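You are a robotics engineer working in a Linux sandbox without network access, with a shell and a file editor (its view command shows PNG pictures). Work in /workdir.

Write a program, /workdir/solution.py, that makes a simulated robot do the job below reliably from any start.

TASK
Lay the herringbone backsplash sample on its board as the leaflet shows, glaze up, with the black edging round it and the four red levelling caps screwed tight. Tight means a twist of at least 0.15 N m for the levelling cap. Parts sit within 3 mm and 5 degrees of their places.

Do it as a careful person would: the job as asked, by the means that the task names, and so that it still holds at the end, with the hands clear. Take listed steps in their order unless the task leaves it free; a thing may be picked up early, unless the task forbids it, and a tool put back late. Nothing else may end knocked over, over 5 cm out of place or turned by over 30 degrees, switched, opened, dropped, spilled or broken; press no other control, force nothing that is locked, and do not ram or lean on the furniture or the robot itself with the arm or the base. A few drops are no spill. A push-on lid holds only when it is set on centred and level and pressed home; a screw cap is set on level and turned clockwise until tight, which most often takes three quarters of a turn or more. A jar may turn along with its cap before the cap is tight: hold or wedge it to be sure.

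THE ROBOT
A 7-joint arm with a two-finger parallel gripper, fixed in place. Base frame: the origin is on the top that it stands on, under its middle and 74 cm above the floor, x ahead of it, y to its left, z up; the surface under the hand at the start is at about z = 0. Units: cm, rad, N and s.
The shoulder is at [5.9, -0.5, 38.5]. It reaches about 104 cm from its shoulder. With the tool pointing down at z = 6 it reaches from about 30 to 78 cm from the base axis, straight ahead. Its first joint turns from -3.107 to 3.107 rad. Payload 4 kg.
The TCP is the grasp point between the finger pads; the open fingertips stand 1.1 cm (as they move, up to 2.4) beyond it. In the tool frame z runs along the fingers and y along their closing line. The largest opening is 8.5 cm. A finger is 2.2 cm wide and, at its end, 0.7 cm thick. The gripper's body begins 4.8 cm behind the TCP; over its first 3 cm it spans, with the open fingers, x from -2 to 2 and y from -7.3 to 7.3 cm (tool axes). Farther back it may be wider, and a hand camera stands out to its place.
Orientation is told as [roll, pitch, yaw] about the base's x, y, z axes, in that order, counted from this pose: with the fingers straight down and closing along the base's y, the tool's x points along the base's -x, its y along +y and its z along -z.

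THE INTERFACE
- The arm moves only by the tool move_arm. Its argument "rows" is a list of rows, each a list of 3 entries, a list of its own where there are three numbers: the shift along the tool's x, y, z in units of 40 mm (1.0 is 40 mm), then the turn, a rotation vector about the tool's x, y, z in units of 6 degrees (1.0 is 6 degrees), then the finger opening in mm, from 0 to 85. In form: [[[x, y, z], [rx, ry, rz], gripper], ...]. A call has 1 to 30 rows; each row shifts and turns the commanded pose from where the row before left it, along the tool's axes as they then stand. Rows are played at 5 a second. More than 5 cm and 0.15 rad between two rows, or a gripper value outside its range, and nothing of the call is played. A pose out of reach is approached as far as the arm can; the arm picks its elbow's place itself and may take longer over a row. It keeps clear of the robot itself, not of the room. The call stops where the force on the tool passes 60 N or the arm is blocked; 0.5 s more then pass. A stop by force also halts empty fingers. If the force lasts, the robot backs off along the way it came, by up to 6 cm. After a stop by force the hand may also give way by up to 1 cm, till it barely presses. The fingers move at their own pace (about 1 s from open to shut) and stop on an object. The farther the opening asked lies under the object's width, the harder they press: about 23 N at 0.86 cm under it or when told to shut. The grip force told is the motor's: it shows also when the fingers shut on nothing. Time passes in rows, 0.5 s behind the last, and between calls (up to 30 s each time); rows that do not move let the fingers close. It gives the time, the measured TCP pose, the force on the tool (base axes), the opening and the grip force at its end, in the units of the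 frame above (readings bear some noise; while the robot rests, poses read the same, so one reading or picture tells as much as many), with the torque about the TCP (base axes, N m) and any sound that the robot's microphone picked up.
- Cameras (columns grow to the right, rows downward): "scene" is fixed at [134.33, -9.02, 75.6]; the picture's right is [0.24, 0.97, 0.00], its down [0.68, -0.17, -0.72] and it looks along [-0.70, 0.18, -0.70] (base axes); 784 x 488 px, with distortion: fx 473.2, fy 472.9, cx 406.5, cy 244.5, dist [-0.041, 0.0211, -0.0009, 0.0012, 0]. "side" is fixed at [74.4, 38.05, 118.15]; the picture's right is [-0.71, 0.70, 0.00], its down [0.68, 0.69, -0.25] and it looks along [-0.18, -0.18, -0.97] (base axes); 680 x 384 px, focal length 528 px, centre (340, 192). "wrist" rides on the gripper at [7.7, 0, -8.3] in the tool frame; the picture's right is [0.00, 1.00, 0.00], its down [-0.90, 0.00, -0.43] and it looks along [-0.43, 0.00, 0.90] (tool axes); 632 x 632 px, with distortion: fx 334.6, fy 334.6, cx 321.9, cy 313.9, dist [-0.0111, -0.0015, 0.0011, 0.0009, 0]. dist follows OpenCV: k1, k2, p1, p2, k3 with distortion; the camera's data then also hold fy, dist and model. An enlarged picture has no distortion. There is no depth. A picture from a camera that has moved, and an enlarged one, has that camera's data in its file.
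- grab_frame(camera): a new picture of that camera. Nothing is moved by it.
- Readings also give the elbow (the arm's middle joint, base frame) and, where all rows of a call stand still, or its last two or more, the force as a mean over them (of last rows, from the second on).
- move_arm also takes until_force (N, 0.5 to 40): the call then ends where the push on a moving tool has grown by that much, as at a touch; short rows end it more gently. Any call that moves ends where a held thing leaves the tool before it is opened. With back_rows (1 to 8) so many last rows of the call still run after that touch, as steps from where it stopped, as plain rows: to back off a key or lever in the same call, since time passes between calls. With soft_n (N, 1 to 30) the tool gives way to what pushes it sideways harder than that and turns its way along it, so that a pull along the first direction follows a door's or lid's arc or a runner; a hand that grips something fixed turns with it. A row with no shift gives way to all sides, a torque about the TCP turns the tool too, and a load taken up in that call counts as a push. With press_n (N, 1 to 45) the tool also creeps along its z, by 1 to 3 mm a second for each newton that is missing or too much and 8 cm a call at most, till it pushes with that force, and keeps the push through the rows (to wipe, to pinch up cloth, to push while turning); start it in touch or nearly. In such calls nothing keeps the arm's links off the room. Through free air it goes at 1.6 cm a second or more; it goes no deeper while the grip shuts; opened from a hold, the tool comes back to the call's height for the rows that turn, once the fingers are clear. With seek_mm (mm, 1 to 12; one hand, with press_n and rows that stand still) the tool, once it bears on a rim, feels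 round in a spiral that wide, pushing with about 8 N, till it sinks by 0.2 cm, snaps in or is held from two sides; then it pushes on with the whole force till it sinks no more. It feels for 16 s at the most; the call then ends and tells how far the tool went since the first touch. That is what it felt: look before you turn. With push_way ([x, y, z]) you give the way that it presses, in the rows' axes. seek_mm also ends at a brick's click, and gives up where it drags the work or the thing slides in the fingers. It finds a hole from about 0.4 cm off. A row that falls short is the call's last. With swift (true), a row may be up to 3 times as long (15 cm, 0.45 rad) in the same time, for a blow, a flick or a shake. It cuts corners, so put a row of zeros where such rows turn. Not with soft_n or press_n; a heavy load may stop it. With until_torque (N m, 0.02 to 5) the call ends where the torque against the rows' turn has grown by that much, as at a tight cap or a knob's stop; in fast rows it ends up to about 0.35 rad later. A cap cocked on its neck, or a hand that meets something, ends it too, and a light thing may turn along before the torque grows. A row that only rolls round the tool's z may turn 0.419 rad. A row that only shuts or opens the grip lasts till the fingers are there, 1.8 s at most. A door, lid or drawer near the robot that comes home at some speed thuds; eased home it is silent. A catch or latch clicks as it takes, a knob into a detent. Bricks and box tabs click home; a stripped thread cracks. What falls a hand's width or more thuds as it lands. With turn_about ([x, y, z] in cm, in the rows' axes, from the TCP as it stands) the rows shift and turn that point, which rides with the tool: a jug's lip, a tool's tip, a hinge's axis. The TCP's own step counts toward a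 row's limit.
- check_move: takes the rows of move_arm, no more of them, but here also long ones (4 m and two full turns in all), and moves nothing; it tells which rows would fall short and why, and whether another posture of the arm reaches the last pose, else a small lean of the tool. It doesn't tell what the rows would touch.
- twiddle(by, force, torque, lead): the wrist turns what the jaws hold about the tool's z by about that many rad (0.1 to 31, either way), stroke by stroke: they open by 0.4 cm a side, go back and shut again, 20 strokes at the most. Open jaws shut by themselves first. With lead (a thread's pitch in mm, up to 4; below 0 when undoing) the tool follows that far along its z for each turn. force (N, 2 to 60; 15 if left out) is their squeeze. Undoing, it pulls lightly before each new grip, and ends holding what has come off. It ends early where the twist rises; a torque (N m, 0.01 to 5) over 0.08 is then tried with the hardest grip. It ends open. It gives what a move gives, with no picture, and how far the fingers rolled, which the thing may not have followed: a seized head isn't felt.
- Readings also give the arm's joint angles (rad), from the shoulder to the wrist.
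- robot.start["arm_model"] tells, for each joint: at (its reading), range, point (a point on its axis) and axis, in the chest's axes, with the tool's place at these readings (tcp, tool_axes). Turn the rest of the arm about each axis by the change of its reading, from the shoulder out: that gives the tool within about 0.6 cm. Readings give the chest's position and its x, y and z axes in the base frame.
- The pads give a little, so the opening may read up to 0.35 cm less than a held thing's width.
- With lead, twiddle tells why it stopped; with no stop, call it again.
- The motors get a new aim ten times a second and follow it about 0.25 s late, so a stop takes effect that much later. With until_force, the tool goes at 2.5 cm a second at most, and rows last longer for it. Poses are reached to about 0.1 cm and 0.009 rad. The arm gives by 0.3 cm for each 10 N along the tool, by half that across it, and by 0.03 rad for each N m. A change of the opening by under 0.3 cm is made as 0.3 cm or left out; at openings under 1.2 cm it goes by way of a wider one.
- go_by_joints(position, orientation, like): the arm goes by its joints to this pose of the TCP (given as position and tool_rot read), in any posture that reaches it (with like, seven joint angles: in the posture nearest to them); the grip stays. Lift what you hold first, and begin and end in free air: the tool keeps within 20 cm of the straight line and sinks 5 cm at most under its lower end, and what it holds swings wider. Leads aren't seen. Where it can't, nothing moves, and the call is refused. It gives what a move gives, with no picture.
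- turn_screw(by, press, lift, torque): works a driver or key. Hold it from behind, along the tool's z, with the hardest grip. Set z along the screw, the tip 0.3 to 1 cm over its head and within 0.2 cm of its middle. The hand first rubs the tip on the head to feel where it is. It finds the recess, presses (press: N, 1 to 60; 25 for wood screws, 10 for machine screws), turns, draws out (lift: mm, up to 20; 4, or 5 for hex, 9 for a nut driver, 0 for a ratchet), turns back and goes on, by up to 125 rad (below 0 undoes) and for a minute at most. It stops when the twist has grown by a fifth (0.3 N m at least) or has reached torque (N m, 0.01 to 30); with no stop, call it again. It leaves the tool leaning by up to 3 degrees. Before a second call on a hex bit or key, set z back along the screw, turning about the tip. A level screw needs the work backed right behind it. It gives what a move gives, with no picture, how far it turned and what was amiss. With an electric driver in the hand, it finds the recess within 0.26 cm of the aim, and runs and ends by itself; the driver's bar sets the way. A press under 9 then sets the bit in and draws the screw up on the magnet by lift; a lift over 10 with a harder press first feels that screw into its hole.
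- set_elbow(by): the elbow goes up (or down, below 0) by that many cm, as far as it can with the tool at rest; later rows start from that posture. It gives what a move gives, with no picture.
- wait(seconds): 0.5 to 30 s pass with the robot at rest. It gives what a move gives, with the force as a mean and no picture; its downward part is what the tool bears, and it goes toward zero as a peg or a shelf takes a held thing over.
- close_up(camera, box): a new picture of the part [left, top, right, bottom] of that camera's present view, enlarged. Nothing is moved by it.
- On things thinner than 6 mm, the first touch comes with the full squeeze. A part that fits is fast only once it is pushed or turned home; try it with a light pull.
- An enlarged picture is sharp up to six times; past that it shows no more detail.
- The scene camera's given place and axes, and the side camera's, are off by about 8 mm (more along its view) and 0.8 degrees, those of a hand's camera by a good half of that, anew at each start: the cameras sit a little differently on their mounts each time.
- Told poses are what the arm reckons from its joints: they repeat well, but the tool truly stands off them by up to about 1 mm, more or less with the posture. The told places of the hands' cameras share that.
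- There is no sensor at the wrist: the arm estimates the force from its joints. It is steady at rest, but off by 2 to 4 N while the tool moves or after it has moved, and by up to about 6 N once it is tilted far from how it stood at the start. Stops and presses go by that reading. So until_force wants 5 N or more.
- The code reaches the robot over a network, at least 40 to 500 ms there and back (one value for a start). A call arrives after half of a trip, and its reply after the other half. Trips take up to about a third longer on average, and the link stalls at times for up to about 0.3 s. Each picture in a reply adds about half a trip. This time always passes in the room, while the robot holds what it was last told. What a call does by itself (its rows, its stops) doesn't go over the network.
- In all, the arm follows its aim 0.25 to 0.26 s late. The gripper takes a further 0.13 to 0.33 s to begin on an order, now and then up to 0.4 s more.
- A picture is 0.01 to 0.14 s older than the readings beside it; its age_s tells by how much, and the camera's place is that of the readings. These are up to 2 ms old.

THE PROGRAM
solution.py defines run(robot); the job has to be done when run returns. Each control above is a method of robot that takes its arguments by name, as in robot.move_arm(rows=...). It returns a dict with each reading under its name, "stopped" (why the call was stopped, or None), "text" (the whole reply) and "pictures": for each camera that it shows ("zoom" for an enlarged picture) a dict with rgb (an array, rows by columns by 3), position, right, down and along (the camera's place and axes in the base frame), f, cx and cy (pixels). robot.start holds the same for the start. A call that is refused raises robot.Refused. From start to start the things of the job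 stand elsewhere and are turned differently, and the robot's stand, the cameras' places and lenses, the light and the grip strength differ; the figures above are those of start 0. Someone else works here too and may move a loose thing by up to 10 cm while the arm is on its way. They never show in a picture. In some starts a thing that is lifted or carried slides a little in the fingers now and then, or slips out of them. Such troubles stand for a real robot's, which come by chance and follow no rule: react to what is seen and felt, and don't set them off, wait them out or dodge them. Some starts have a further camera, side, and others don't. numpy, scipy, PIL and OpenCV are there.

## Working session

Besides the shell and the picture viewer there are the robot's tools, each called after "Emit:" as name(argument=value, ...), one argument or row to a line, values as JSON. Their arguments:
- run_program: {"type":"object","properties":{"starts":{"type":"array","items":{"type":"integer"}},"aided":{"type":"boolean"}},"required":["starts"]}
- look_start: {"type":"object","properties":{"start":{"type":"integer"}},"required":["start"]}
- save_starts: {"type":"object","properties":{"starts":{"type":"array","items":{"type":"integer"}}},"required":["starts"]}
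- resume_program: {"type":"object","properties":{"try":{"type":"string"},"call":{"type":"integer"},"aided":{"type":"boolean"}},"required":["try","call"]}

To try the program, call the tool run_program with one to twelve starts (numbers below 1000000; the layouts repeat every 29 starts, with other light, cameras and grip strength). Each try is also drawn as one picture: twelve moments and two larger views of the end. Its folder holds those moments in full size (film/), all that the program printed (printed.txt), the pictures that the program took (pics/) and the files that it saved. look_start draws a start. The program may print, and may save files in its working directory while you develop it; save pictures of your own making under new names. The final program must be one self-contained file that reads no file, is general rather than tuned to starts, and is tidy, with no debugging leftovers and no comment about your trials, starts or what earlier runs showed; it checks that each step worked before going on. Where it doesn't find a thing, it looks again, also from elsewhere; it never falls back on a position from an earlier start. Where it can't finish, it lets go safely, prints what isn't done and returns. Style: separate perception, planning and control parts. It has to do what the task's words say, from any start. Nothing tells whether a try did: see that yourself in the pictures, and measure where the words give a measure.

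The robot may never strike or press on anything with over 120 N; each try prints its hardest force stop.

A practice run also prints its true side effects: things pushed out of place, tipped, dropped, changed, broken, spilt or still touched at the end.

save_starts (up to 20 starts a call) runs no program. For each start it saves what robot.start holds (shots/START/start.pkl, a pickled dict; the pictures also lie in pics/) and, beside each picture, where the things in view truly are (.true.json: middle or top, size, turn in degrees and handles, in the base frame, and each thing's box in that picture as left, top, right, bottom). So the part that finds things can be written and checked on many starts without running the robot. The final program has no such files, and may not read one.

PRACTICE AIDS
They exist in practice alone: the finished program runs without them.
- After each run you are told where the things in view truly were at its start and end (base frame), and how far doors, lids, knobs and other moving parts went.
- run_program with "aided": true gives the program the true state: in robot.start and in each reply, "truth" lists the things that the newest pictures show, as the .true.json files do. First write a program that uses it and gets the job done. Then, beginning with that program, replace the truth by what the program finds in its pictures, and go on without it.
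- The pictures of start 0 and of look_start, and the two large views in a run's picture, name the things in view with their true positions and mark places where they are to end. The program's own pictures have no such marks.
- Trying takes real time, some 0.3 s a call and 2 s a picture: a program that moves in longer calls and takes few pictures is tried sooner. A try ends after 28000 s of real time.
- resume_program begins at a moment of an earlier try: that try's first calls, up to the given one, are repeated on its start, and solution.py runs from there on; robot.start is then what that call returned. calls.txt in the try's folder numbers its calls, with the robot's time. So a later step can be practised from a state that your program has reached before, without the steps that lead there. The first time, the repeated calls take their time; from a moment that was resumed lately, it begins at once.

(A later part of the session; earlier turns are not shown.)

View /workdir/dev/m1.png

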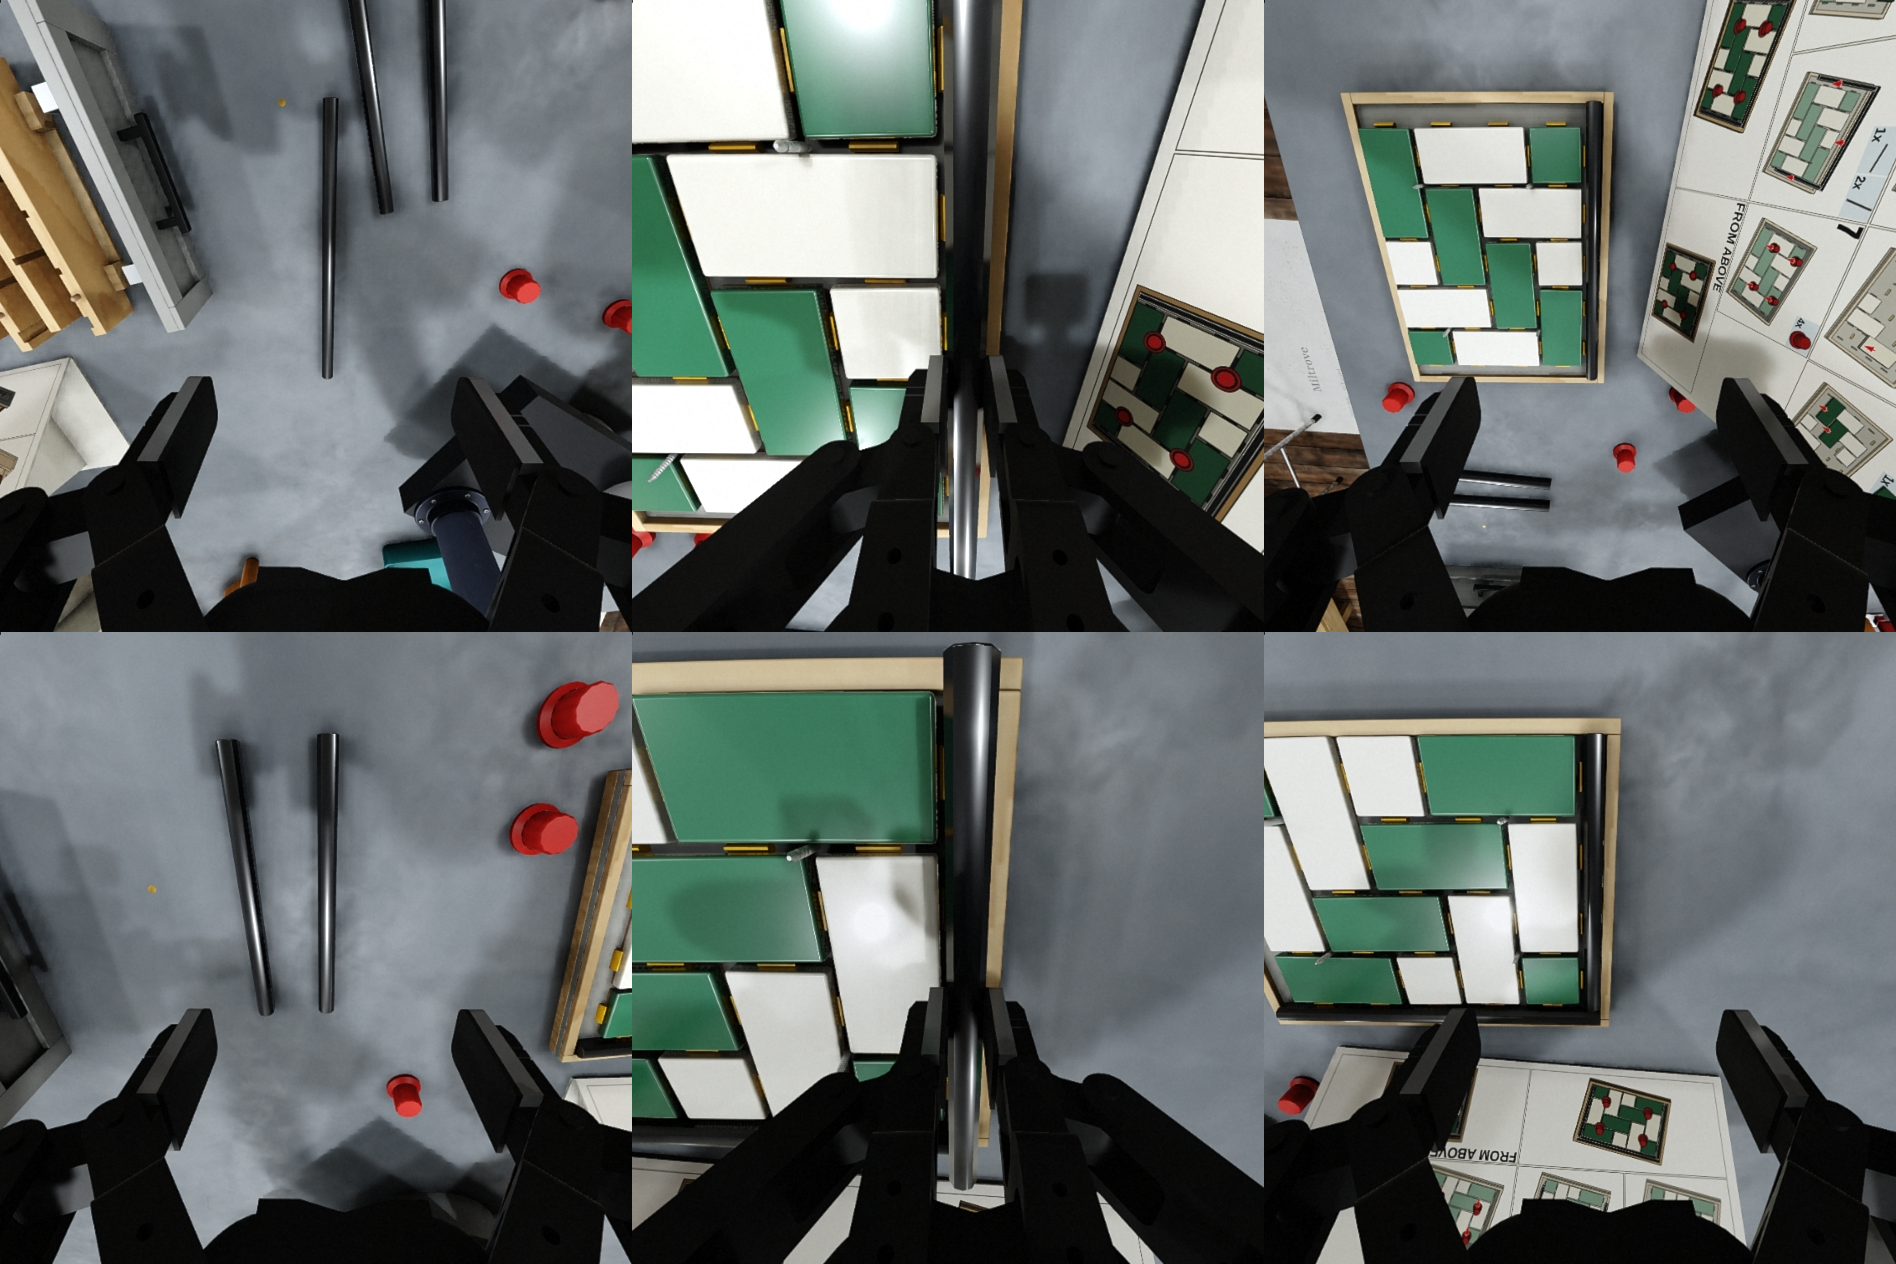

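```bash
cd /workdir; grep -n twiddle runs/012_start0/calls.txt | cut -c1-200; cat > solution.py <<'EOF'
import numpy as np
def run(robot):
    out=open('log.txt','w')
    def mv(a,g): return robot.move_arm(rows=[[[0,0,0],[0,0,a/np.radians(6)],g]])
    def rd(tag):
        r=robot.wait(seconds=1.0); r2=robot.wait(seconds=2.0)
        print(tag,'yaw',r['tool_rot'][2],'z',r['position'][2],'Mz',r['moment'][2],r2['moment'][2],'w',r['gripper_width'],[l for l in (r['text']+r2['text']).split('\n') if 'sound' in l or 'hear' in l],file=out,flush=True)
    rd('open'); mv(0,11); rd('grip')
    for i in range(22):
        r=mv(.01 if i<10 else .03,11); rd('step%d %s'%(i,[l for l in r['text'].split('\n') if 'sound' in l or 'hear' in l or 'stopped' in l]))
        if i in (3,7):
            mv(0,40); rd('open'); mv(0,11); rd('grip')
    mv(0,40); rd('open')
EOF
```

```text
441:441 855.3 s twiddle
442:442 908.6 s twiddle
```

Emit:
resume_program(
  try="012_start0",
  call=442,
)

```text
start 0: the program ran to its end; ended at 1077 s after 86 calls; force stops 0; side effects: none; picture: runs/013_start0/film.png
truly, at the start (base frame, cm): tile sample board middle [53.0, 16.8, 2.1], turned 139.0 degrees; white half tile middle [42.7, 46.8, 0.5], turned -48.0 degrees; white tile middle [84.6, 12.1, 0.5], turned -37.0 degrees; white tile middle [94.7, -3.3, 0.5], turned -30.0 degrees; white tile middle [75.7, 4.0, 0.5], turned 119.0 degrees; white tile middle [86.8, -7.9, 0.5], turned 136.0 degrees; white half tile middle [35.4, 32.6, 0.5], turned -53.0 degrees; green tile middle [69.4, -3.2, 0.5], turned 145.0 degrees; green half tile middle [35.1, 42.9, 0.5], turned -54.0 degrees; green tile middle [82.7, -14.8, 0.5], turned 143.0 degrees; green tile middle [63.9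, -11.5, 0.5], turned 145.0 degrees; green half tile middle [26.8, 21.4, 0.5], turned 145.0 degrees; green tile middle [64.6, -26.6, 0.5], turned 125.0 degrees; short black edging middle [29.6, 45.3, 0.8], turned 132.0 degrees; short black edging middle [25.4, 49.6, 0.8], turned 135.0 degrees; long black edging middle [10.3, 44.3, 0.8], turned -58.0 degrees
truly, at the end (base frame, cm): tile sample board middle [53.0, 16.8, 2.1], turned 139.0 degrees; white half tile middle [58.9, 23.6, 2.1], turned -41.0 degrees; white tile middle [53.1, 25.2, 2.1], turned 50.0 degrees; white tile middle [45.4, 24.6, 2.1], turned 49.0 degrees; white tile middle [61.7, 10.5, 2.1], turned -131.0 degrees; white tile middle [54.1, 10.0, 2.1], turned -132.0 degrees; white half tile middle [48.3, 11.4, 2.1], turned -40.0 degrees; green tile middle [57.4, 17.8, 2.1], turned 139.0 degrees; green half tile middle [50.8, 30.8, 2.1], turned -41.0 degrees; green tile middle [42.2, 16.8, 2.1], turned 138.0 degrees; green tile middle [49.7, 17.3, 2.1], turned 140.0 degrees; green half tile middle [56.5, 4.4, 2.1], turned 140.0 degrees; green tile middle [65.0, 18.4, 2.1], turned 139.0 degrees; short black edging middle [64.4, 8.0, 2.4], turned 139.0 degrees; short black edging middle [42.6, 26.9, 2.4], turned 139.0 degrees; long black edging middle [45.9, 8.7, 2.7], turned -131.0 degrees
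```

```bash
cd /workdir; cat runs/013_start0/log.txt | head -80; wc -l src/*
```

```text
open yaw 2.62 z 6.2 Mz 0.06 0.07 w 4.06 []
grip yaw 2.62 z 6.2 Mz 0.25 0.1 w 2.69 []
step0 [] yaw 2.613 z 6.2 Mz 0.27 -0.11 w 2.69 []
step1 [] yaw 2.604 z 6.2 Mz 0.34 0.26 w 2.69 []
step2 [] yaw 2.587 z 6.19 Mz 0.23 0.05 w 2.69 []
step3 [] yaw 2.578 z 6.19 Mz 0.25 -0.05 w 2.69 []
open yaw 2.576 z 6.19 Mz 0.08 0.05 w 4.0 []
grip yaw 2.578 z 6.19 Mz 0.23 0.29 w 2.69 []
step4 [] yaw 2.571 z 6.18 Mz 0.27 -0.12 w 2.69 []
step5 [] yaw 2.56 z 6.18 Mz 0.23 0.14 w 2.69 []
step6 [] yaw 2.551 z 6.18 Mz 0.22 0.05 w 2.69 []
step7 [] yaw 2.541 z 6.18 Mz 0.14 0.22 w 2.69 []
open yaw 2.539 z 6.18 Mz 0.03 0.03 w 4.0 []
grip yaw 2.539 z 6.19 Mz 0.0 0.08 w 2.69 []
step8 [] yaw 2.53 z 6.19 Mz -0.01 0.19 w 2.69 []
step9 [] yaw 2.522 z 6.2 Mz 0.2 0.22 w 2.69 []
step10 [] yaw 2.494 z 6.2 Mz -0.09 0.12 w 2.69 []
step11 [] yaw 2.461 z 6.2 Mz 0.1 -0.11 w 2.69 []
step12 [] yaw 2.435 z 6.2 Mz 0.12 -0.23 w 2.69 []
step13 [] yaw 2.4 z 6.2 Mz -0.17 0.01 w 2.69 []
step14 [] yaw 2.367 z 6.2 Mz -0.18 0.03 w 2.62 []
step15 [] yaw 2.339 z 6.19 Mz 0.09 0.04 w 2.69 []
step16 [] yaw 2.313 z 6.19 Mz 0.03 -0.15 w 2.69 []
step17 [] yaw 2.277 z 6.18 Mz -0.01 0.01 w 2.69 []
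step18 [] yaw 2.252 z 6.18 Mz -0.19 -0.19 w 2.69 []
step19 [] yaw 2.218 z 6.18 Mz 0.11 -0.16 w 2.69 []
step20 [] yaw 2.192 z 6.16 Mz 0.02 -0.06 w 2.69 []
step21 [] yaw 2.163 z 6.16 Mz 0.28 0.19 w 2.69 []
open yaw 2.16 z 6.15 Mz 0.04 0.05 w 4.06 []
  212 src/a_kit.py
  569 src/b_perception.py
  452 src/c_planning.py
  154 src/d_control.py
  258 src/e_job.py
 1645 total
```

```bash
cd /workdir; cat src/a_kit.py; cat src/d_control.py
```

```text
"""Lays the herringbone backsplash sample: twelve tiles, three edgings and four levelling caps.

Lengths are in cm, angles in rad, forces in N. The parts of this file, in order: the kit, perception,
planning, control, and the job that ties them together.
"""
import copy
import itertools
from dataclasses import dataclass, field, replace

import cv2
import numpy as np
from scipy.optimize import least_squares
from scipy.spatial.transform import Rotation

# ======================================================================================================
# The kit, the leaflet's steps and the hand's measures
# ======================================================================================================

UP = np.array([0.0, 0.0, 1.0])
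QUARTER = np.pi / 2


@dataclass(frozen=True)
class Kind:
    """A sort of part. Its own x runs along its length; its origin is the middle of its underside."""
    name: str
    shape: str
    colour: str
    length: float
    width: float
    height: float
    grip_width: float
    grip_height: float  # of the fingertips above the underside

    @property
    def turns(self):
        """The turns about the vertical that leave it looking the same."""
        count = 12 if self.shape == "cap" else 4 if self.length == self.width else 2
        return 2 * np.pi * np.arange(count) / count


WHITE = Kind("white tile", "tile", "white", 10.3, 4.9, 1.0, 4.9, 0.3)
GREEN = Kind("green tile", "tile", "green", 10.3, 4.9, 1.0, 4.9, 0.3)
WHITE_HALF = Kind("white half tile", "tile", "white", 4.9, 4.9, 1.0, 4.9, 0.3)
GREEN_HALF = Kind("green half tile", "tile", "green", 4.9, 4.9, 1.0, 4.9, 0.3)
LONG_EDGING = Kind("long edging", "edging", "black", 30.3, 1.4, 1.5, 1.4, 0.35)
SHORT_EDGING = Kind("short edging", "edging", "black", 21.5, 1.4, 1.5, 1.4, 0.35)
CAP = Kind("levelling cap", "cap", "red", 3.56, 3.56, 2.87, 2.6, 0.95)
TILES = (WHITE, GREEN, WHITE_HALF, GREEN_HALF)

EDGING_SHOULDER = 1.15  # where its flat sides end and its round top begins
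CAP_FLANGE = 0.5
CAP_LEAD_MM = 1.5
CAP_TIGHT = 0.15  # N m

# The board's frame has its origin in the middle of the tiled field, and y toward the long edging.
PITCH = 5.4
BED = 1.6
TILE_TOP = BED + 1.0
RIM_TOP = 2.2
RIM_WIDTH = 0.9
RIM_INSIDE = np.array([15.21, 11.56])  # half sizes
RIM_MIDDLE = np.array([0.0, 0.95])
SPACER_HEIGHT = 1.9  # of a spacer's middle
STUD_TOP, STUD_RADIUS = 4.2, 0.25
STUDS = np.array([[-1.5, 1], [1.5, 1], [-1.5, -1], [1.5, -1]]) * PITCH


@dataclass(frozen=True)
class Place:
    """Where a part belongs, in the board's frame."""
    kind: Kind
    x: float
    y: float
    angle: float = 0.0

    def __str__(self):
        return f"{self.kind.name} at ({self.x:.1f}, {self.y:.1f}) on the board"


def cell(kind, column, row):
    """A tile's place; columns count from the left, rows from the long edging. White tiles lie across."""
    return Place(kind, (column - 2) * PITCH, (1.5 - row) * PITCH, QUARTER if kind is WHITE else 0.0)


LEAFLET_STEPS = (
    (cell(WHITE, 0, 1.5), cell(WHITE, 3, 2.5), cell(WHITE_HALF, 2, 3)),
    (cell(WHITE, 1, 0.5), cell(WHITE, 4, 1.5), cell(WHITE_HALF, 2, 0)),
    (cell(GREEN, 0.5, 3), cell(GREEN, 1.5, 2), cell(GREEN_HALF, 4, 3)),
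    (cell(GREEN, 2.5, 1), cell(GREEN, 3.5, 0), cell(GREEN_HALF, 0, 0)),
    (Place(LONG_EDGING, 0, 11.75), Place(SHORT_EDGING, -14.45, 0.22, QUARTER),
     Place(SHORT_EDGING, 14.45, 0.22, QUARTER)),
    tuple(Place(CAP, x, y) for x, y in STUDS),
)
PLACES = tuple(itertools.chain(*LEAFLET_STEPS))


def spacer_places():
    """A spacer sits on each cell edge that no tile spans, save along the side without edging."""
    spanned = [(p.x, p.y) for p in PLACES if p.kind in (WHITE, GREEN)]
    edges = [((c - 2.5) * PITCH, (1.5 - r) * PITCH) for r in range(4) for c in range(6)]
    edges += [((c - 2) * PITCH, (2 - r) * PITCH) for r in range(4) for c in range(5)]
    return np.array([(*e, SPACER_HEIGHT) for e in edges if not any(np.allclose(e, s) for s in spanned)])


SPACERS = spacer_places()

# The leaflet is an A3 sheet that leans back on a stand. Its print, from the middle of its lower edge:
# middle across and up, width, height, darkness.
SHEET_WIDTH, SHEET_HEIGHT, SHEET_LEAN, STAND_DEPTH = 42.0, 29.7, np.radians(30), 19.0
SHEET_PRINT = ((-0.3, 28.3, 38.5, 1.5, 0.5), (-15.1, 21.3, 7.4, 5.2, 0.65), (-5.1, 21.4, 7.4, 5.2, 0.2),
               (5.1, 21.4, 7.4, 5.2, 0.2), (15.1, 21.4, 7.4, 5.2, 0.35), (-15.1, 12.6, 7.4, 5.2, 0.4),
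               (-5.1, 12.6, 7.4, 5.2, 0.45), (5.1, 12.6, 7.4, 5.2, 0.45), (-10.1, 4.6, 9.2, 6.4, 0.75),
               (10.1, 4.5, 9.0, 6.9, 0.75))

WIDEST = 8.5
FINGER_WIDTH, FINGER_THICKNESS = 2.2, 0.7


def fingertip(opening):
    """How far the fingertips stand beyond the TCP; their links swing on an arc as they open."""
    return np.sqrt(5.715 ** 2 - (opening / 2 - 0.55) ** 2) - 3.295


def wrap(angle):
    return (angle + np.pi) % (2 * np.pi) - np.pi


def direction(angle):
    return np.array([np.cos(angle), np.sin(angle), 0.0])


def box_corners(xs, ys, zs):
    return np.array(list(itertools.product(xs, ys, zs)), float)


@dataclass(frozen=True, eq=False)
class Frame:
    """A rigid pose: its axes as columns, and its origin."""
    axes: np.ndarray
    origin: np.ndarray

    @staticmethod
    def level(x, y, z=0.0, angle=0.0):
        c, s = np.cos(angle), np.sin(angle)
        return Frame(np.array([[c, -s, 0], [s, c, 0], [0, 0, 1.0]]), np.array([x, y, z], float))

    @property
    def angle(self):
        return float(np.arctan2(-self.axes[0, 1], self.axes[1, 1]))

    @property
    def lean(self):
        return float(np.arccos(np.clip(self.axes[2, 2], -1, 1)))

    def __call__(self, points):
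        return np.asarray(points, float) @ self.axes.T + self.origin

    def __mul__(self, other):
        return Frame(self.axes @ other.axes, self(other.origin))

    def local(self, points):
        return (np.asarray(points, float) - self.origin) @ self.axes

    def inverse(self):
        return Frame(self.axes.T, -self.origin @ self.axes)

    def nudged(self, change):
        """Shifted along, then turned about, its own axes: x, y, z and a rotation vector."""
        return self * Frame(Rotation.from_rotvec(change[3:]).as_matrix(), np.array(change[:3], float))


@dataclass(eq=False)
class Part:
    """A part where it was last seen."""
    kind: Kind
    frame: Frame
    score: float = 1.0


def place_frame(board, place):
    return board * Frame.level(place.x, place.y, TILE_TOP if place.kind is CAP else BED, place.angle)


def part_corners(kind, margin=0.0):
    x, y = kind.length / 2 + margin, kind.width / 2 + margin
    return box_corners((-x, x), (-y, y), (0, kind.height))


def rectangle_distance(frame, length, width, points):
    """Signed distance in plan from a rectangle about the frame's origin; below 0 inside."""
    excess = np.abs(frame.local(points)[..., :2]) - (length / 2, width / 2)
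    return np.linalg.norm(np.maximum(excess, 0), axis=-1) + np.minimum(excess.max(axis=-1), 0)


def board_distance(board, points):
    return rectangle_distance(board * Frame.level(*RIM_MIDDLE), *2 * (RIM_INSIDE + RIM_WIDTH), points)


def part_distance(part, points):
    if part.kind is CAP:
        return np.linalg.norm(part.frame.local(points)[..., :2], axis=-1) - CAP.width / 2
    return rectangle_distance(part.frame, part.kind.length, part.kind.width, points)


def stand_corners(leaflet):
    """The leaflet's frame has its origin under the sheet's lower edge, and x toward the reader."""
    section = ((0, 0), (-SHEET_HEIGHT * np.sin(SHEET_LEAN), SHEET_HEIGHT * np.cos(SHEET_LEAN) + 0.2),
               (-STAND_DEPTH, 0))
    return leaflet([(x, y, z) for y in (-SHEET_WIDTH / 2, SHEET_WIDTH / 2) for x, z in section])


# ======================================================================================================
# Control
# ======================================================================================================

TOUCH = 6.0
PRESS = 7.0
TIGHTENING = 0.3  # N m


class Hindered(Exception):
    """A step did not go as planned; the message tells how."""


class Arm:
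    """The robot's arm, hand and cameras.

    Rows count from the commanded pose, so `aim` keeps track of it. Each wrist picture sets it afresh,
    which makes the moves that follow relative to what that picture shows.
    """
    UNTURNED = np.diag([-1.0, 1.0, -1.0])

    def __init__(self, robot):
        self.robot, self.reading = robot, robot.start
        self.opening = WIDEST
        self.camera_error = np.zeros(6)
        self.mount, self.offset, self._mountings = None, np.zeros(3), []
        self._learn_mount(View(robot.start["pictures"]["wrist"]))
        self.aim = self.pose

    @property
    def pose(self):
        axes = Rotation.from_euler("xyz", self.reading["tool_rot"]).as_matrix() @ self.UNTURNED
        return Frame(axes, self.reading["position"] + self.offset)

    @property
    def width(self):
        return self.reading["gripper_width"]

    def _do(self, control, **arguments):
        try:
            reply = getattr(self.robot, control)(**arguments)
        except self.robot.Refused as refusal:
            raise Hindered(f"{control} was refused: {refusal}") from None
        if "position" in reply:
            self.reading = reply
        return reply

    def _learn_mount(self, view):
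        """The told camera's place on the tool, and the offset between the told places of the two."""
        self._mountings.append((self.pose.axes, view.told.axes, view.told.origin - self.reading["position"]))
        tools, cameras, shifts = (np.array(column) for column in zip(*self._mountings))
        matrix = np.vstack([np.hstack([tool, np.eye(3)[:, :2]]) for tool in tools] + [0.3 * np.eye(5)[3:]])
        solution = np.linalg.lstsq(matrix, np.append(shifts, [0, 0]), rcond=None)[0]
        turn = Rotation.from_matrix(tools.transpose(0, 2, 1) @ cameras).mean()
        self.mount, self.offset = Frame(turn.as_matrix(), solution[:3]), np.append(solution[3:], 0)

    def look(self):
        """A wrist picture with the hand masked out."""
        view = View(self._do("grab_frame", camera="wrist")["pictures"]["wrist"])
        self._learn_mount(view)
        view.camera = view.told.nudged(self.camera_error)
        self.aim = view.tool = view.told * self.mount.inverse()
        return view.without(*map(view.tool, hand_solids(self.width)))

    def look_from_room(self):
        return View(self._do("grab_frame", camera="scene")["pictures"]["scene"])

    def _play(self, poses, stride, turn, **options):
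        """Goes through the poses on straight ways. Gives the reason if it was stopped."""
        stops = [coordinates(pose) for pose in (self.aim, *poses)]
        way = np.vstack([stops[0], *(between(a, b, stride, turn)[1:] for a, b in zip(stops, stops[1:]))])
        frames = [hand_pose(row[:3], *row[3:]) for row in way]
        steps = [before.inverse() * after for before, after in zip(frames, frames[1:])]
        rows = [[(step.origin / 4).tolist(), (Rotation.from_matrix(step.axes).as_rotvec() / np.radians(6)).tolist(),
                 self.opening * 10] for step in steps]
        for first in range(0, len(rows), 30):
            stopped = self._do("move_arm", rows=rows[first:first + 30], **options)["stopped"]
            if stopped:
                self.aim = self.pose
                return stopped
        self.aim = poses[-1]
        return None

    def move(self, *poses, stride=4.0):
        stopped = self._play(poses, stride, 0.13)
        miss = self.aim.inverse() * self.pose
        if not stopped and (np.linalg.norm(miss.origin) > 0.8 or Rotation.from_matrix(miss.axes).magnitude() > 0.06):
            stopped, self.aim = "it fell short", self.pose
        if stopped:
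            raise Hindered(f"a move was stopped: {stopped}")

    def feel(self, *poses, stride=0.5):
        """Moves slowly and stops at a touch. Tells whether there was one."""
        return self._play(poses, stride, 0.05, until_force=TOUCH) is not None

    def drag(self, *poses, stride=0.8):
        """Moves while pressing downward on what the fingertips touch."""
        stopped = self._play(poses, stride, 0.04, press_n=PRESS, push_way=(-UP @ self.aim.axes).tolist())
        self.aim = self.pose
        if stopped:
            raise Hindered(f"a slide was stopped: {stopped}")

    def rise(self, height):
        """Straight up till the fingertips, open or shut, are at least that high."""
        missing = height - min(lowest_finger(self.aim, 0), lowest_finger(self.aim, self.width))
        if missing > 0.05:
            self.move(raised(self.aim, missing), stride=2.0)

    def swing(self, pose, posture):
        """Goes to a pose by the joints, so that the arm takes up that posture."""
        turn = Rotation.from_matrix(pose.axes @ self.UNTURNED).as_euler("xyz")
        stopped = self._do("go_by_joints", position=(pose.origin - self.offset).tolist(), orientation=turn.tolist(),
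                           like=posture)["stopped"]
        self.aim = self.pose
        if stopped:
            raise Hindered(f"a move was stopped: {stopped}")

    def raise_elbow(self):
        if abs(self.reading["joint angles"][2]) > 0.4:
            self._do("set_elbow", by=20)
            self.aim = self.pose

    def set_fingers(self, opening):
        if abs(opening - self.opening) > 0.05:
            self.opening = float(np.clip(opening, 0, WIDEST))
            self._do("move_arm", rows=[[[0, 0, 0], [0, 0, 0], self.opening * 10]])

    def grip(self, kind):
        self.set_fingers(kind.grip_width - 1.5)

    def holds(self, kind):
        return -0.45 < self.width - kind.grip_width < 0.3

    def twist(self):
        """The torque that the tool bears about the vertical, read at rest."""
        return self._do("wait", seconds=0.6)["moment"][2]

    def screw_down(self):
        """Turns the cap between the fingers clockwise till it resists. Tells whether it did."""
        for _ in range(4):
            reply = self._do("twiddle", by=4 * np.pi, torque=TIGHTENING, lead=CAP_LEAD_MM)
            self.aim, self.opening = self.pose, self.width
            if "rose" in (reply["stopped"] or ""):
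                return True
        return False

    def try_twist(self):
        """Turns the cap on with a firm grip. Gives the twist that it bore and how far it gave."""
        self.grip(CAP)
        before = self.pose
        self._play([self.aim.nudged([0, 0, 0, 0, 0, 0.4])], 1.0, 0.02, until_torque=TIGHTENING)
        gripped, turned = self.twist(), Rotation.from_matrix(before.axes.T @ self.pose.axes).magnitude()
        self.set_fingers(CAP.grip_width + 1.4)
        return gripped - self.twist(), turned
```

```bash
cd /workdir; cat src/e_job.py
```

```text
# ======================================================================================================
# The job
# ======================================================================================================

SURVEY_HEIGHT = 42.0
SURVEY = ((-65, 38, 0.2), (-40, 50, 0.5), (-20, 38, 0.2), (0, 50, 0.5), (15, 38, 0.2), (35, 50, 0.5),
          (50, 38, 0.2), (65, 50, 0.5), (75, 38, 0.2))  # azimuth in degrees, radius, pitch
ATTEMPTS = 14


class Job:
    def __init__(self, robot):
        self.arm, self.linkage = Arm(robot), Linkage(robot.start)
        self.scene = self.planner = None

    # ----------------------------------------------------------------------------------- looking round

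    def sweep(self, shift=0.0):
        """Wrist views from high up, near and far in turn, all round the arm's front."""
        arm, views = self.arm, []
        poses = [hand_pose(self.linkage.shoulder * [1, 1, 0] + radius * direction(azimuth) + SURVEY_HEIGHT * UP,
                           azimuth, pitch)
                 for degrees, radius, pitch in SURVEY for azimuth in [np.radians(degrees - shift)]]
        if self.scene is None:
            arm.move(raised(arm.aim, SURVEY_HEIGHT - arm.aim.origin[2]))
        for pose in poses[::-1] if arm.aim.origin[1] > 0 else poses:
            try:
                if self.scene:
                    self.travel(pose)
                else:
                    arm.swing(pose, self.linkage.posture(pose))
            except Hindered:
                continue
            views.append(arm.look())
        return views

    def survey(self):
        """Finds the board and the leaflet, calibrates the wrist camera on the board, and finds the parts."""
        views = []
        for shift in (0, 8, 16):
            views += self.sweep(shift)
            room = self.arm.look_from_room()
            board = find_board(views) or find_board([room])
            leaflet = board and find_leaflet([*views, room], board)
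            if leaflet:
                break
        else:
            raise Hindered("the board and its leaflet were not found")
        self.scene = Scene(board, leaflet)
        self.planner = Planner(self.linkage, self.scene)
        self.calibrate(views)
        self.scene.leaflet = find_leaflet(views, self.scene.board) or leaflet
        self.take_stock(views)

    def calibrate(self, overviews):
        arm, scene = self.arm, self.scene
        outward = np.arctan2(scene.board.origin[1], scene.board.origin[0])
        for lift in (0, 3, 6):
            views = []
            for turn, height in ((0, 20), (1.3, 15), (-1.3, 10)):
                near = hand_pose(scene.board.origin, outward + turn)
                views.append(self.look_at(scene.board.origin, height + lift + 9, near))
            board = find_board(views[:1]) or scene.board
            error, board, agreeing = calibrate(views, board)
            if agreeing >= 35:
                arm.camera_error, scene.board = error, board
                for view in overviews:
                    view.camera = view.told.nudged(error)
                return
        raise Hindered("the spacers on the board could not be made out")

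    def take_stock(self, views):
        scene = self.scene
        views = [view.without(stand_corners(scene.leaflet)) for view in views]
        found = sorted(find_parts(views, scene.board), key=lambda part: -part.score)
        scene.loose = [part for index, part in enumerate(found)
                       if sum(other.kind is part.kind for other in found[:index]) < self.wanted(part.kind)
                       or part.score > 1.7]
        scene.table = Table(views, scene.board, scene.leaflet, scene.loose)

    def wanted(self, kind):
        return sum(place.kind is kind and place not in self.scene.laid for place in PLACES)

    def travel(self, goal, load=None):
        way = self.planner.route(self.arm.aim, goal, self.arm.width, load)
        if way is None:
            raise Hindered("no free way was found")
        self.arm.move(*way, stride=3.0 if load else 4.5)

    def look_at(self, point, distance, near):
        pose = self.planner.viewpoint(point, distance, near, self.arm.mount)
        if pose is None:
            raise Hindered("no viewpoint was found")
        self.arm.rise(self.scene.travel_height())
        self.travel(pose)
        self.arm.raise_elbow()
        self.arm.set_fingers(WIDEST)
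        return self.arm.look().without(stand_corners(self.scene.leaflet))

    def look_at_part(self, part, near, stretch=1.0):
        return self.look_at(part.frame(UP * part.kind.height), stretch * max(20, 1.2 * part.kind.length), near)

    def confirm(self, part, near):
        """Measures a loose part from close by, and its neighbours. Tells whether it was where it was last seen."""
        view = self.look_at_part(part, near)
        self.update(view)
        if part in self.scene.loose:
            return True
        self.update(self.look_at_part(part, near, 1.8))
        return False

    def update(self, view):
        """Brings the loose parts in line with a view."""
        scene = self.scene
        for part in list(scene.loose):
            fit = fit_resting(view, part.kind, part.frame, 1.0)
            fit = fit_resting(view, part.kind, fit.frame, 0.2)
            if fit.sighted > 0.75 and fit.support > 0.55:
                part.frame = fit.frame
                if part.kind.colour == "white" and tile_colour(view, part.kind, part.frame) == "green":
                    part.kind = GREEN if part.kind is WHITE else GREEN_HALF
            elif fit.sighted > 0.9:
                scene.loose.remove(part)
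        shapes = {place.kind.shape for place in PLACES
                  if sum(part.kind is place.kind for part in scene.loose) < self.wanted(place.kind)}
        for part in find_parts([view], scene.board, sorted(shapes)):
            if not any(overlaps(part, known) for known in scene.loose):
                scene.loose.append(part)

    # ------------------------------------------------------------------------------------ moving parts

    def slide(self, move):
        arm, first = self.arm, move.track[0]
        self.travel(raised(first, self.scene.travel_height() - move.part.kind.height))
        arm.set_fingers(move.opening)
        if not arm.feel(raised(first, -0.6)) or abs(arm.pose.origin[2] - first.origin[2]) > 0.5:
            raise Hindered("the fingers did not come down on the tile")
        sag = arm.aim.origin[2] - first.origin[2]
        move.part.frame = move.goal
        arm.drag(*(raised(pose, sag) for pose in move.track[1:]))

    def pick(self, move):
        arm, kind, pose = self.arm, move.part.kind, move.first_pose
        above = raised(pose, self.scene.travel_height() - move.part.frame.origin[2])
        self.travel(above)
        arm.set_fingers(move.opening)
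        if arm.feel(pose) and arm.pose.origin[2] > pose.origin[2] + 0.15:
            raise Hindered("the fingers met something beside the part")
        arm.grip(kind)
        if not arm.holds(kind):
            arm.set_fingers(move.opening)
            raise Hindered("the fingers did not close on the part")
        self.scene.loose.remove(move.part)
        arm.move(above, stride=1.2)

    def hold_in(self, view, kind, hold):
        """The tool in the held part's frame, as the view shows it."""
        expected = view.tool * hold.inverse()
        lengthwise = 0 if kind.shape == "edging" else 1
        fit = fit_part(view, kind, expected, (0.3 * lengthwise, 0.03, 0.02, 0.002, 0.004, 0.003), (0,))
        loose = fit_part(view, kind, expected, (1.5 * lengthwise, 0.1, 0.4, 0.02, 0.2, 0.02), (0, 2, 4))
        if loose.support > max(fit.support + 0.2, 0.6):
            fit = loose
        return fit.frame.inverse() * view.tool if fit.support > 0.5 else hold

    def carry(self, move):
        """Picks the part up, brings it over its goal and sets it down there."""
        arm, scene, kind, hold = self.arm, self.scene, move.part.kind, squared(move.hold)
        self.pick(move)
        dodge = 0.3 * scene.board.axes @ away_from_studs(move.place) if move.place and kind is not CAP else np.zeros(3)

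        def over_goal(underside):
            pose = move.goal * hold
            return Frame(pose.axes, pose.origin + dodge + (underside - move.goal.origin[2]) * UP)

        self.travel(over_goal(scene.travel_height()), (kind, hold.inverse()))
        hold = self.hold_in(arm.look(), kind, hold)
        if not arm.holds(kind):
            raise Hindered("the part slipped out")
        pose = release_pose(move, hold)
        arm.move(over_goal(scene.travel_height() - 0.3))
        if move.place and kind is CAP:
            self.screw(move, pose)
        else:
            if move.place:
                arm.feel(over_goal(3.5), raised(pose, 0.6), pose, stride=0.35)
            else:
                arm.feel(raised(pose, 0.05))
            arm.set_fingers(kind.grip_width + 0.8)
        part = Part(kind, move.goal)
        if move.place is None:
            scene.loose.append(part)
        else:
            self.seat(part, move.place)

    def screw(self, move, pose):
        arm = self.arm
        arm.feel(pose, stride=0.25)
        if not arm.screw_down():
            raise Hindered("the cap did not come tight")
        arm.try_twist()

    # ---------------------------------------------------------------------------------------- checking

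    def rise_of(self, part, place, heading):
        """How far the part's top stands above where it should be, by a light touch on it."""
        arm, kind = self.arm, part.kind
        opening, worst = 2.4 if kind.shape == "tile" else 0.0, 0.0
        top = place_frame(self.scene.board, place).origin[2] + kind.height
        for along in (-0.33, 0.33) if kind.shape == "edging" else (0,):
            point = part.frame([along * kind.length, 0, 0]) * [1, 1, 0] + top * UP
            pose = pressing_pose(point, heading, 0, opening)
            self.travel(raised(pose, self.scene.travel_height() - top))
            arm.set_fingers(opening)
            arm.feel(raised(pose, 1.0), raised(pose, -0.5), stride=0.3)
            worst = max(worst, arm.pose.origin[2] - pose.origin[2], key=abs)
            arm.rise(self.scene.travel_height())
        return worst

    def seat(self, part, place):
        arm, scene = self.arm, self.scene
        near = arm.aim
        view = self.look_at_part(part, near)
        fit = fit_board(view, scene.board, 0.2)
        fit = fit_resting(view, part.kind, part.frame, 0.6)
        part.frame = fit.frame
        self.rise_of(part, place, coordinates(near)[3])
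        scene.laid[place] = part

    # ------------------------------------------------------------------------------------- the steps

    def lay(self, place):
        """Brings a part to the place. Each attempt looks, plans and acts once."""
        scene, measured, trouble = self.scene, [], "no part was found for it"
        for _ in range(ATTEMPTS):
            try:
                move = self.planner.next_move(place, [part for part in scene.loose if part.kind is place.kind])
                if move is None:
                    self.take_stock(self.sweep())
                elif move.part not in measured:
                    if self.confirm(move.part, move.first_pose):
                        measured.append(move.part)
                else:
                    measured = []
                    self.slide(move) if move.track else self.carry(move)
            except Hindered as hindrance:
                trouble = str(hindrance)
            if place in scene.laid:
                return
        raise Hindered(trouble)


def run(robot):
    job = Job(robot)
    job.survey()
    for place in PLACES:
        job.lay(place)
    job.arm.rise(20)
```

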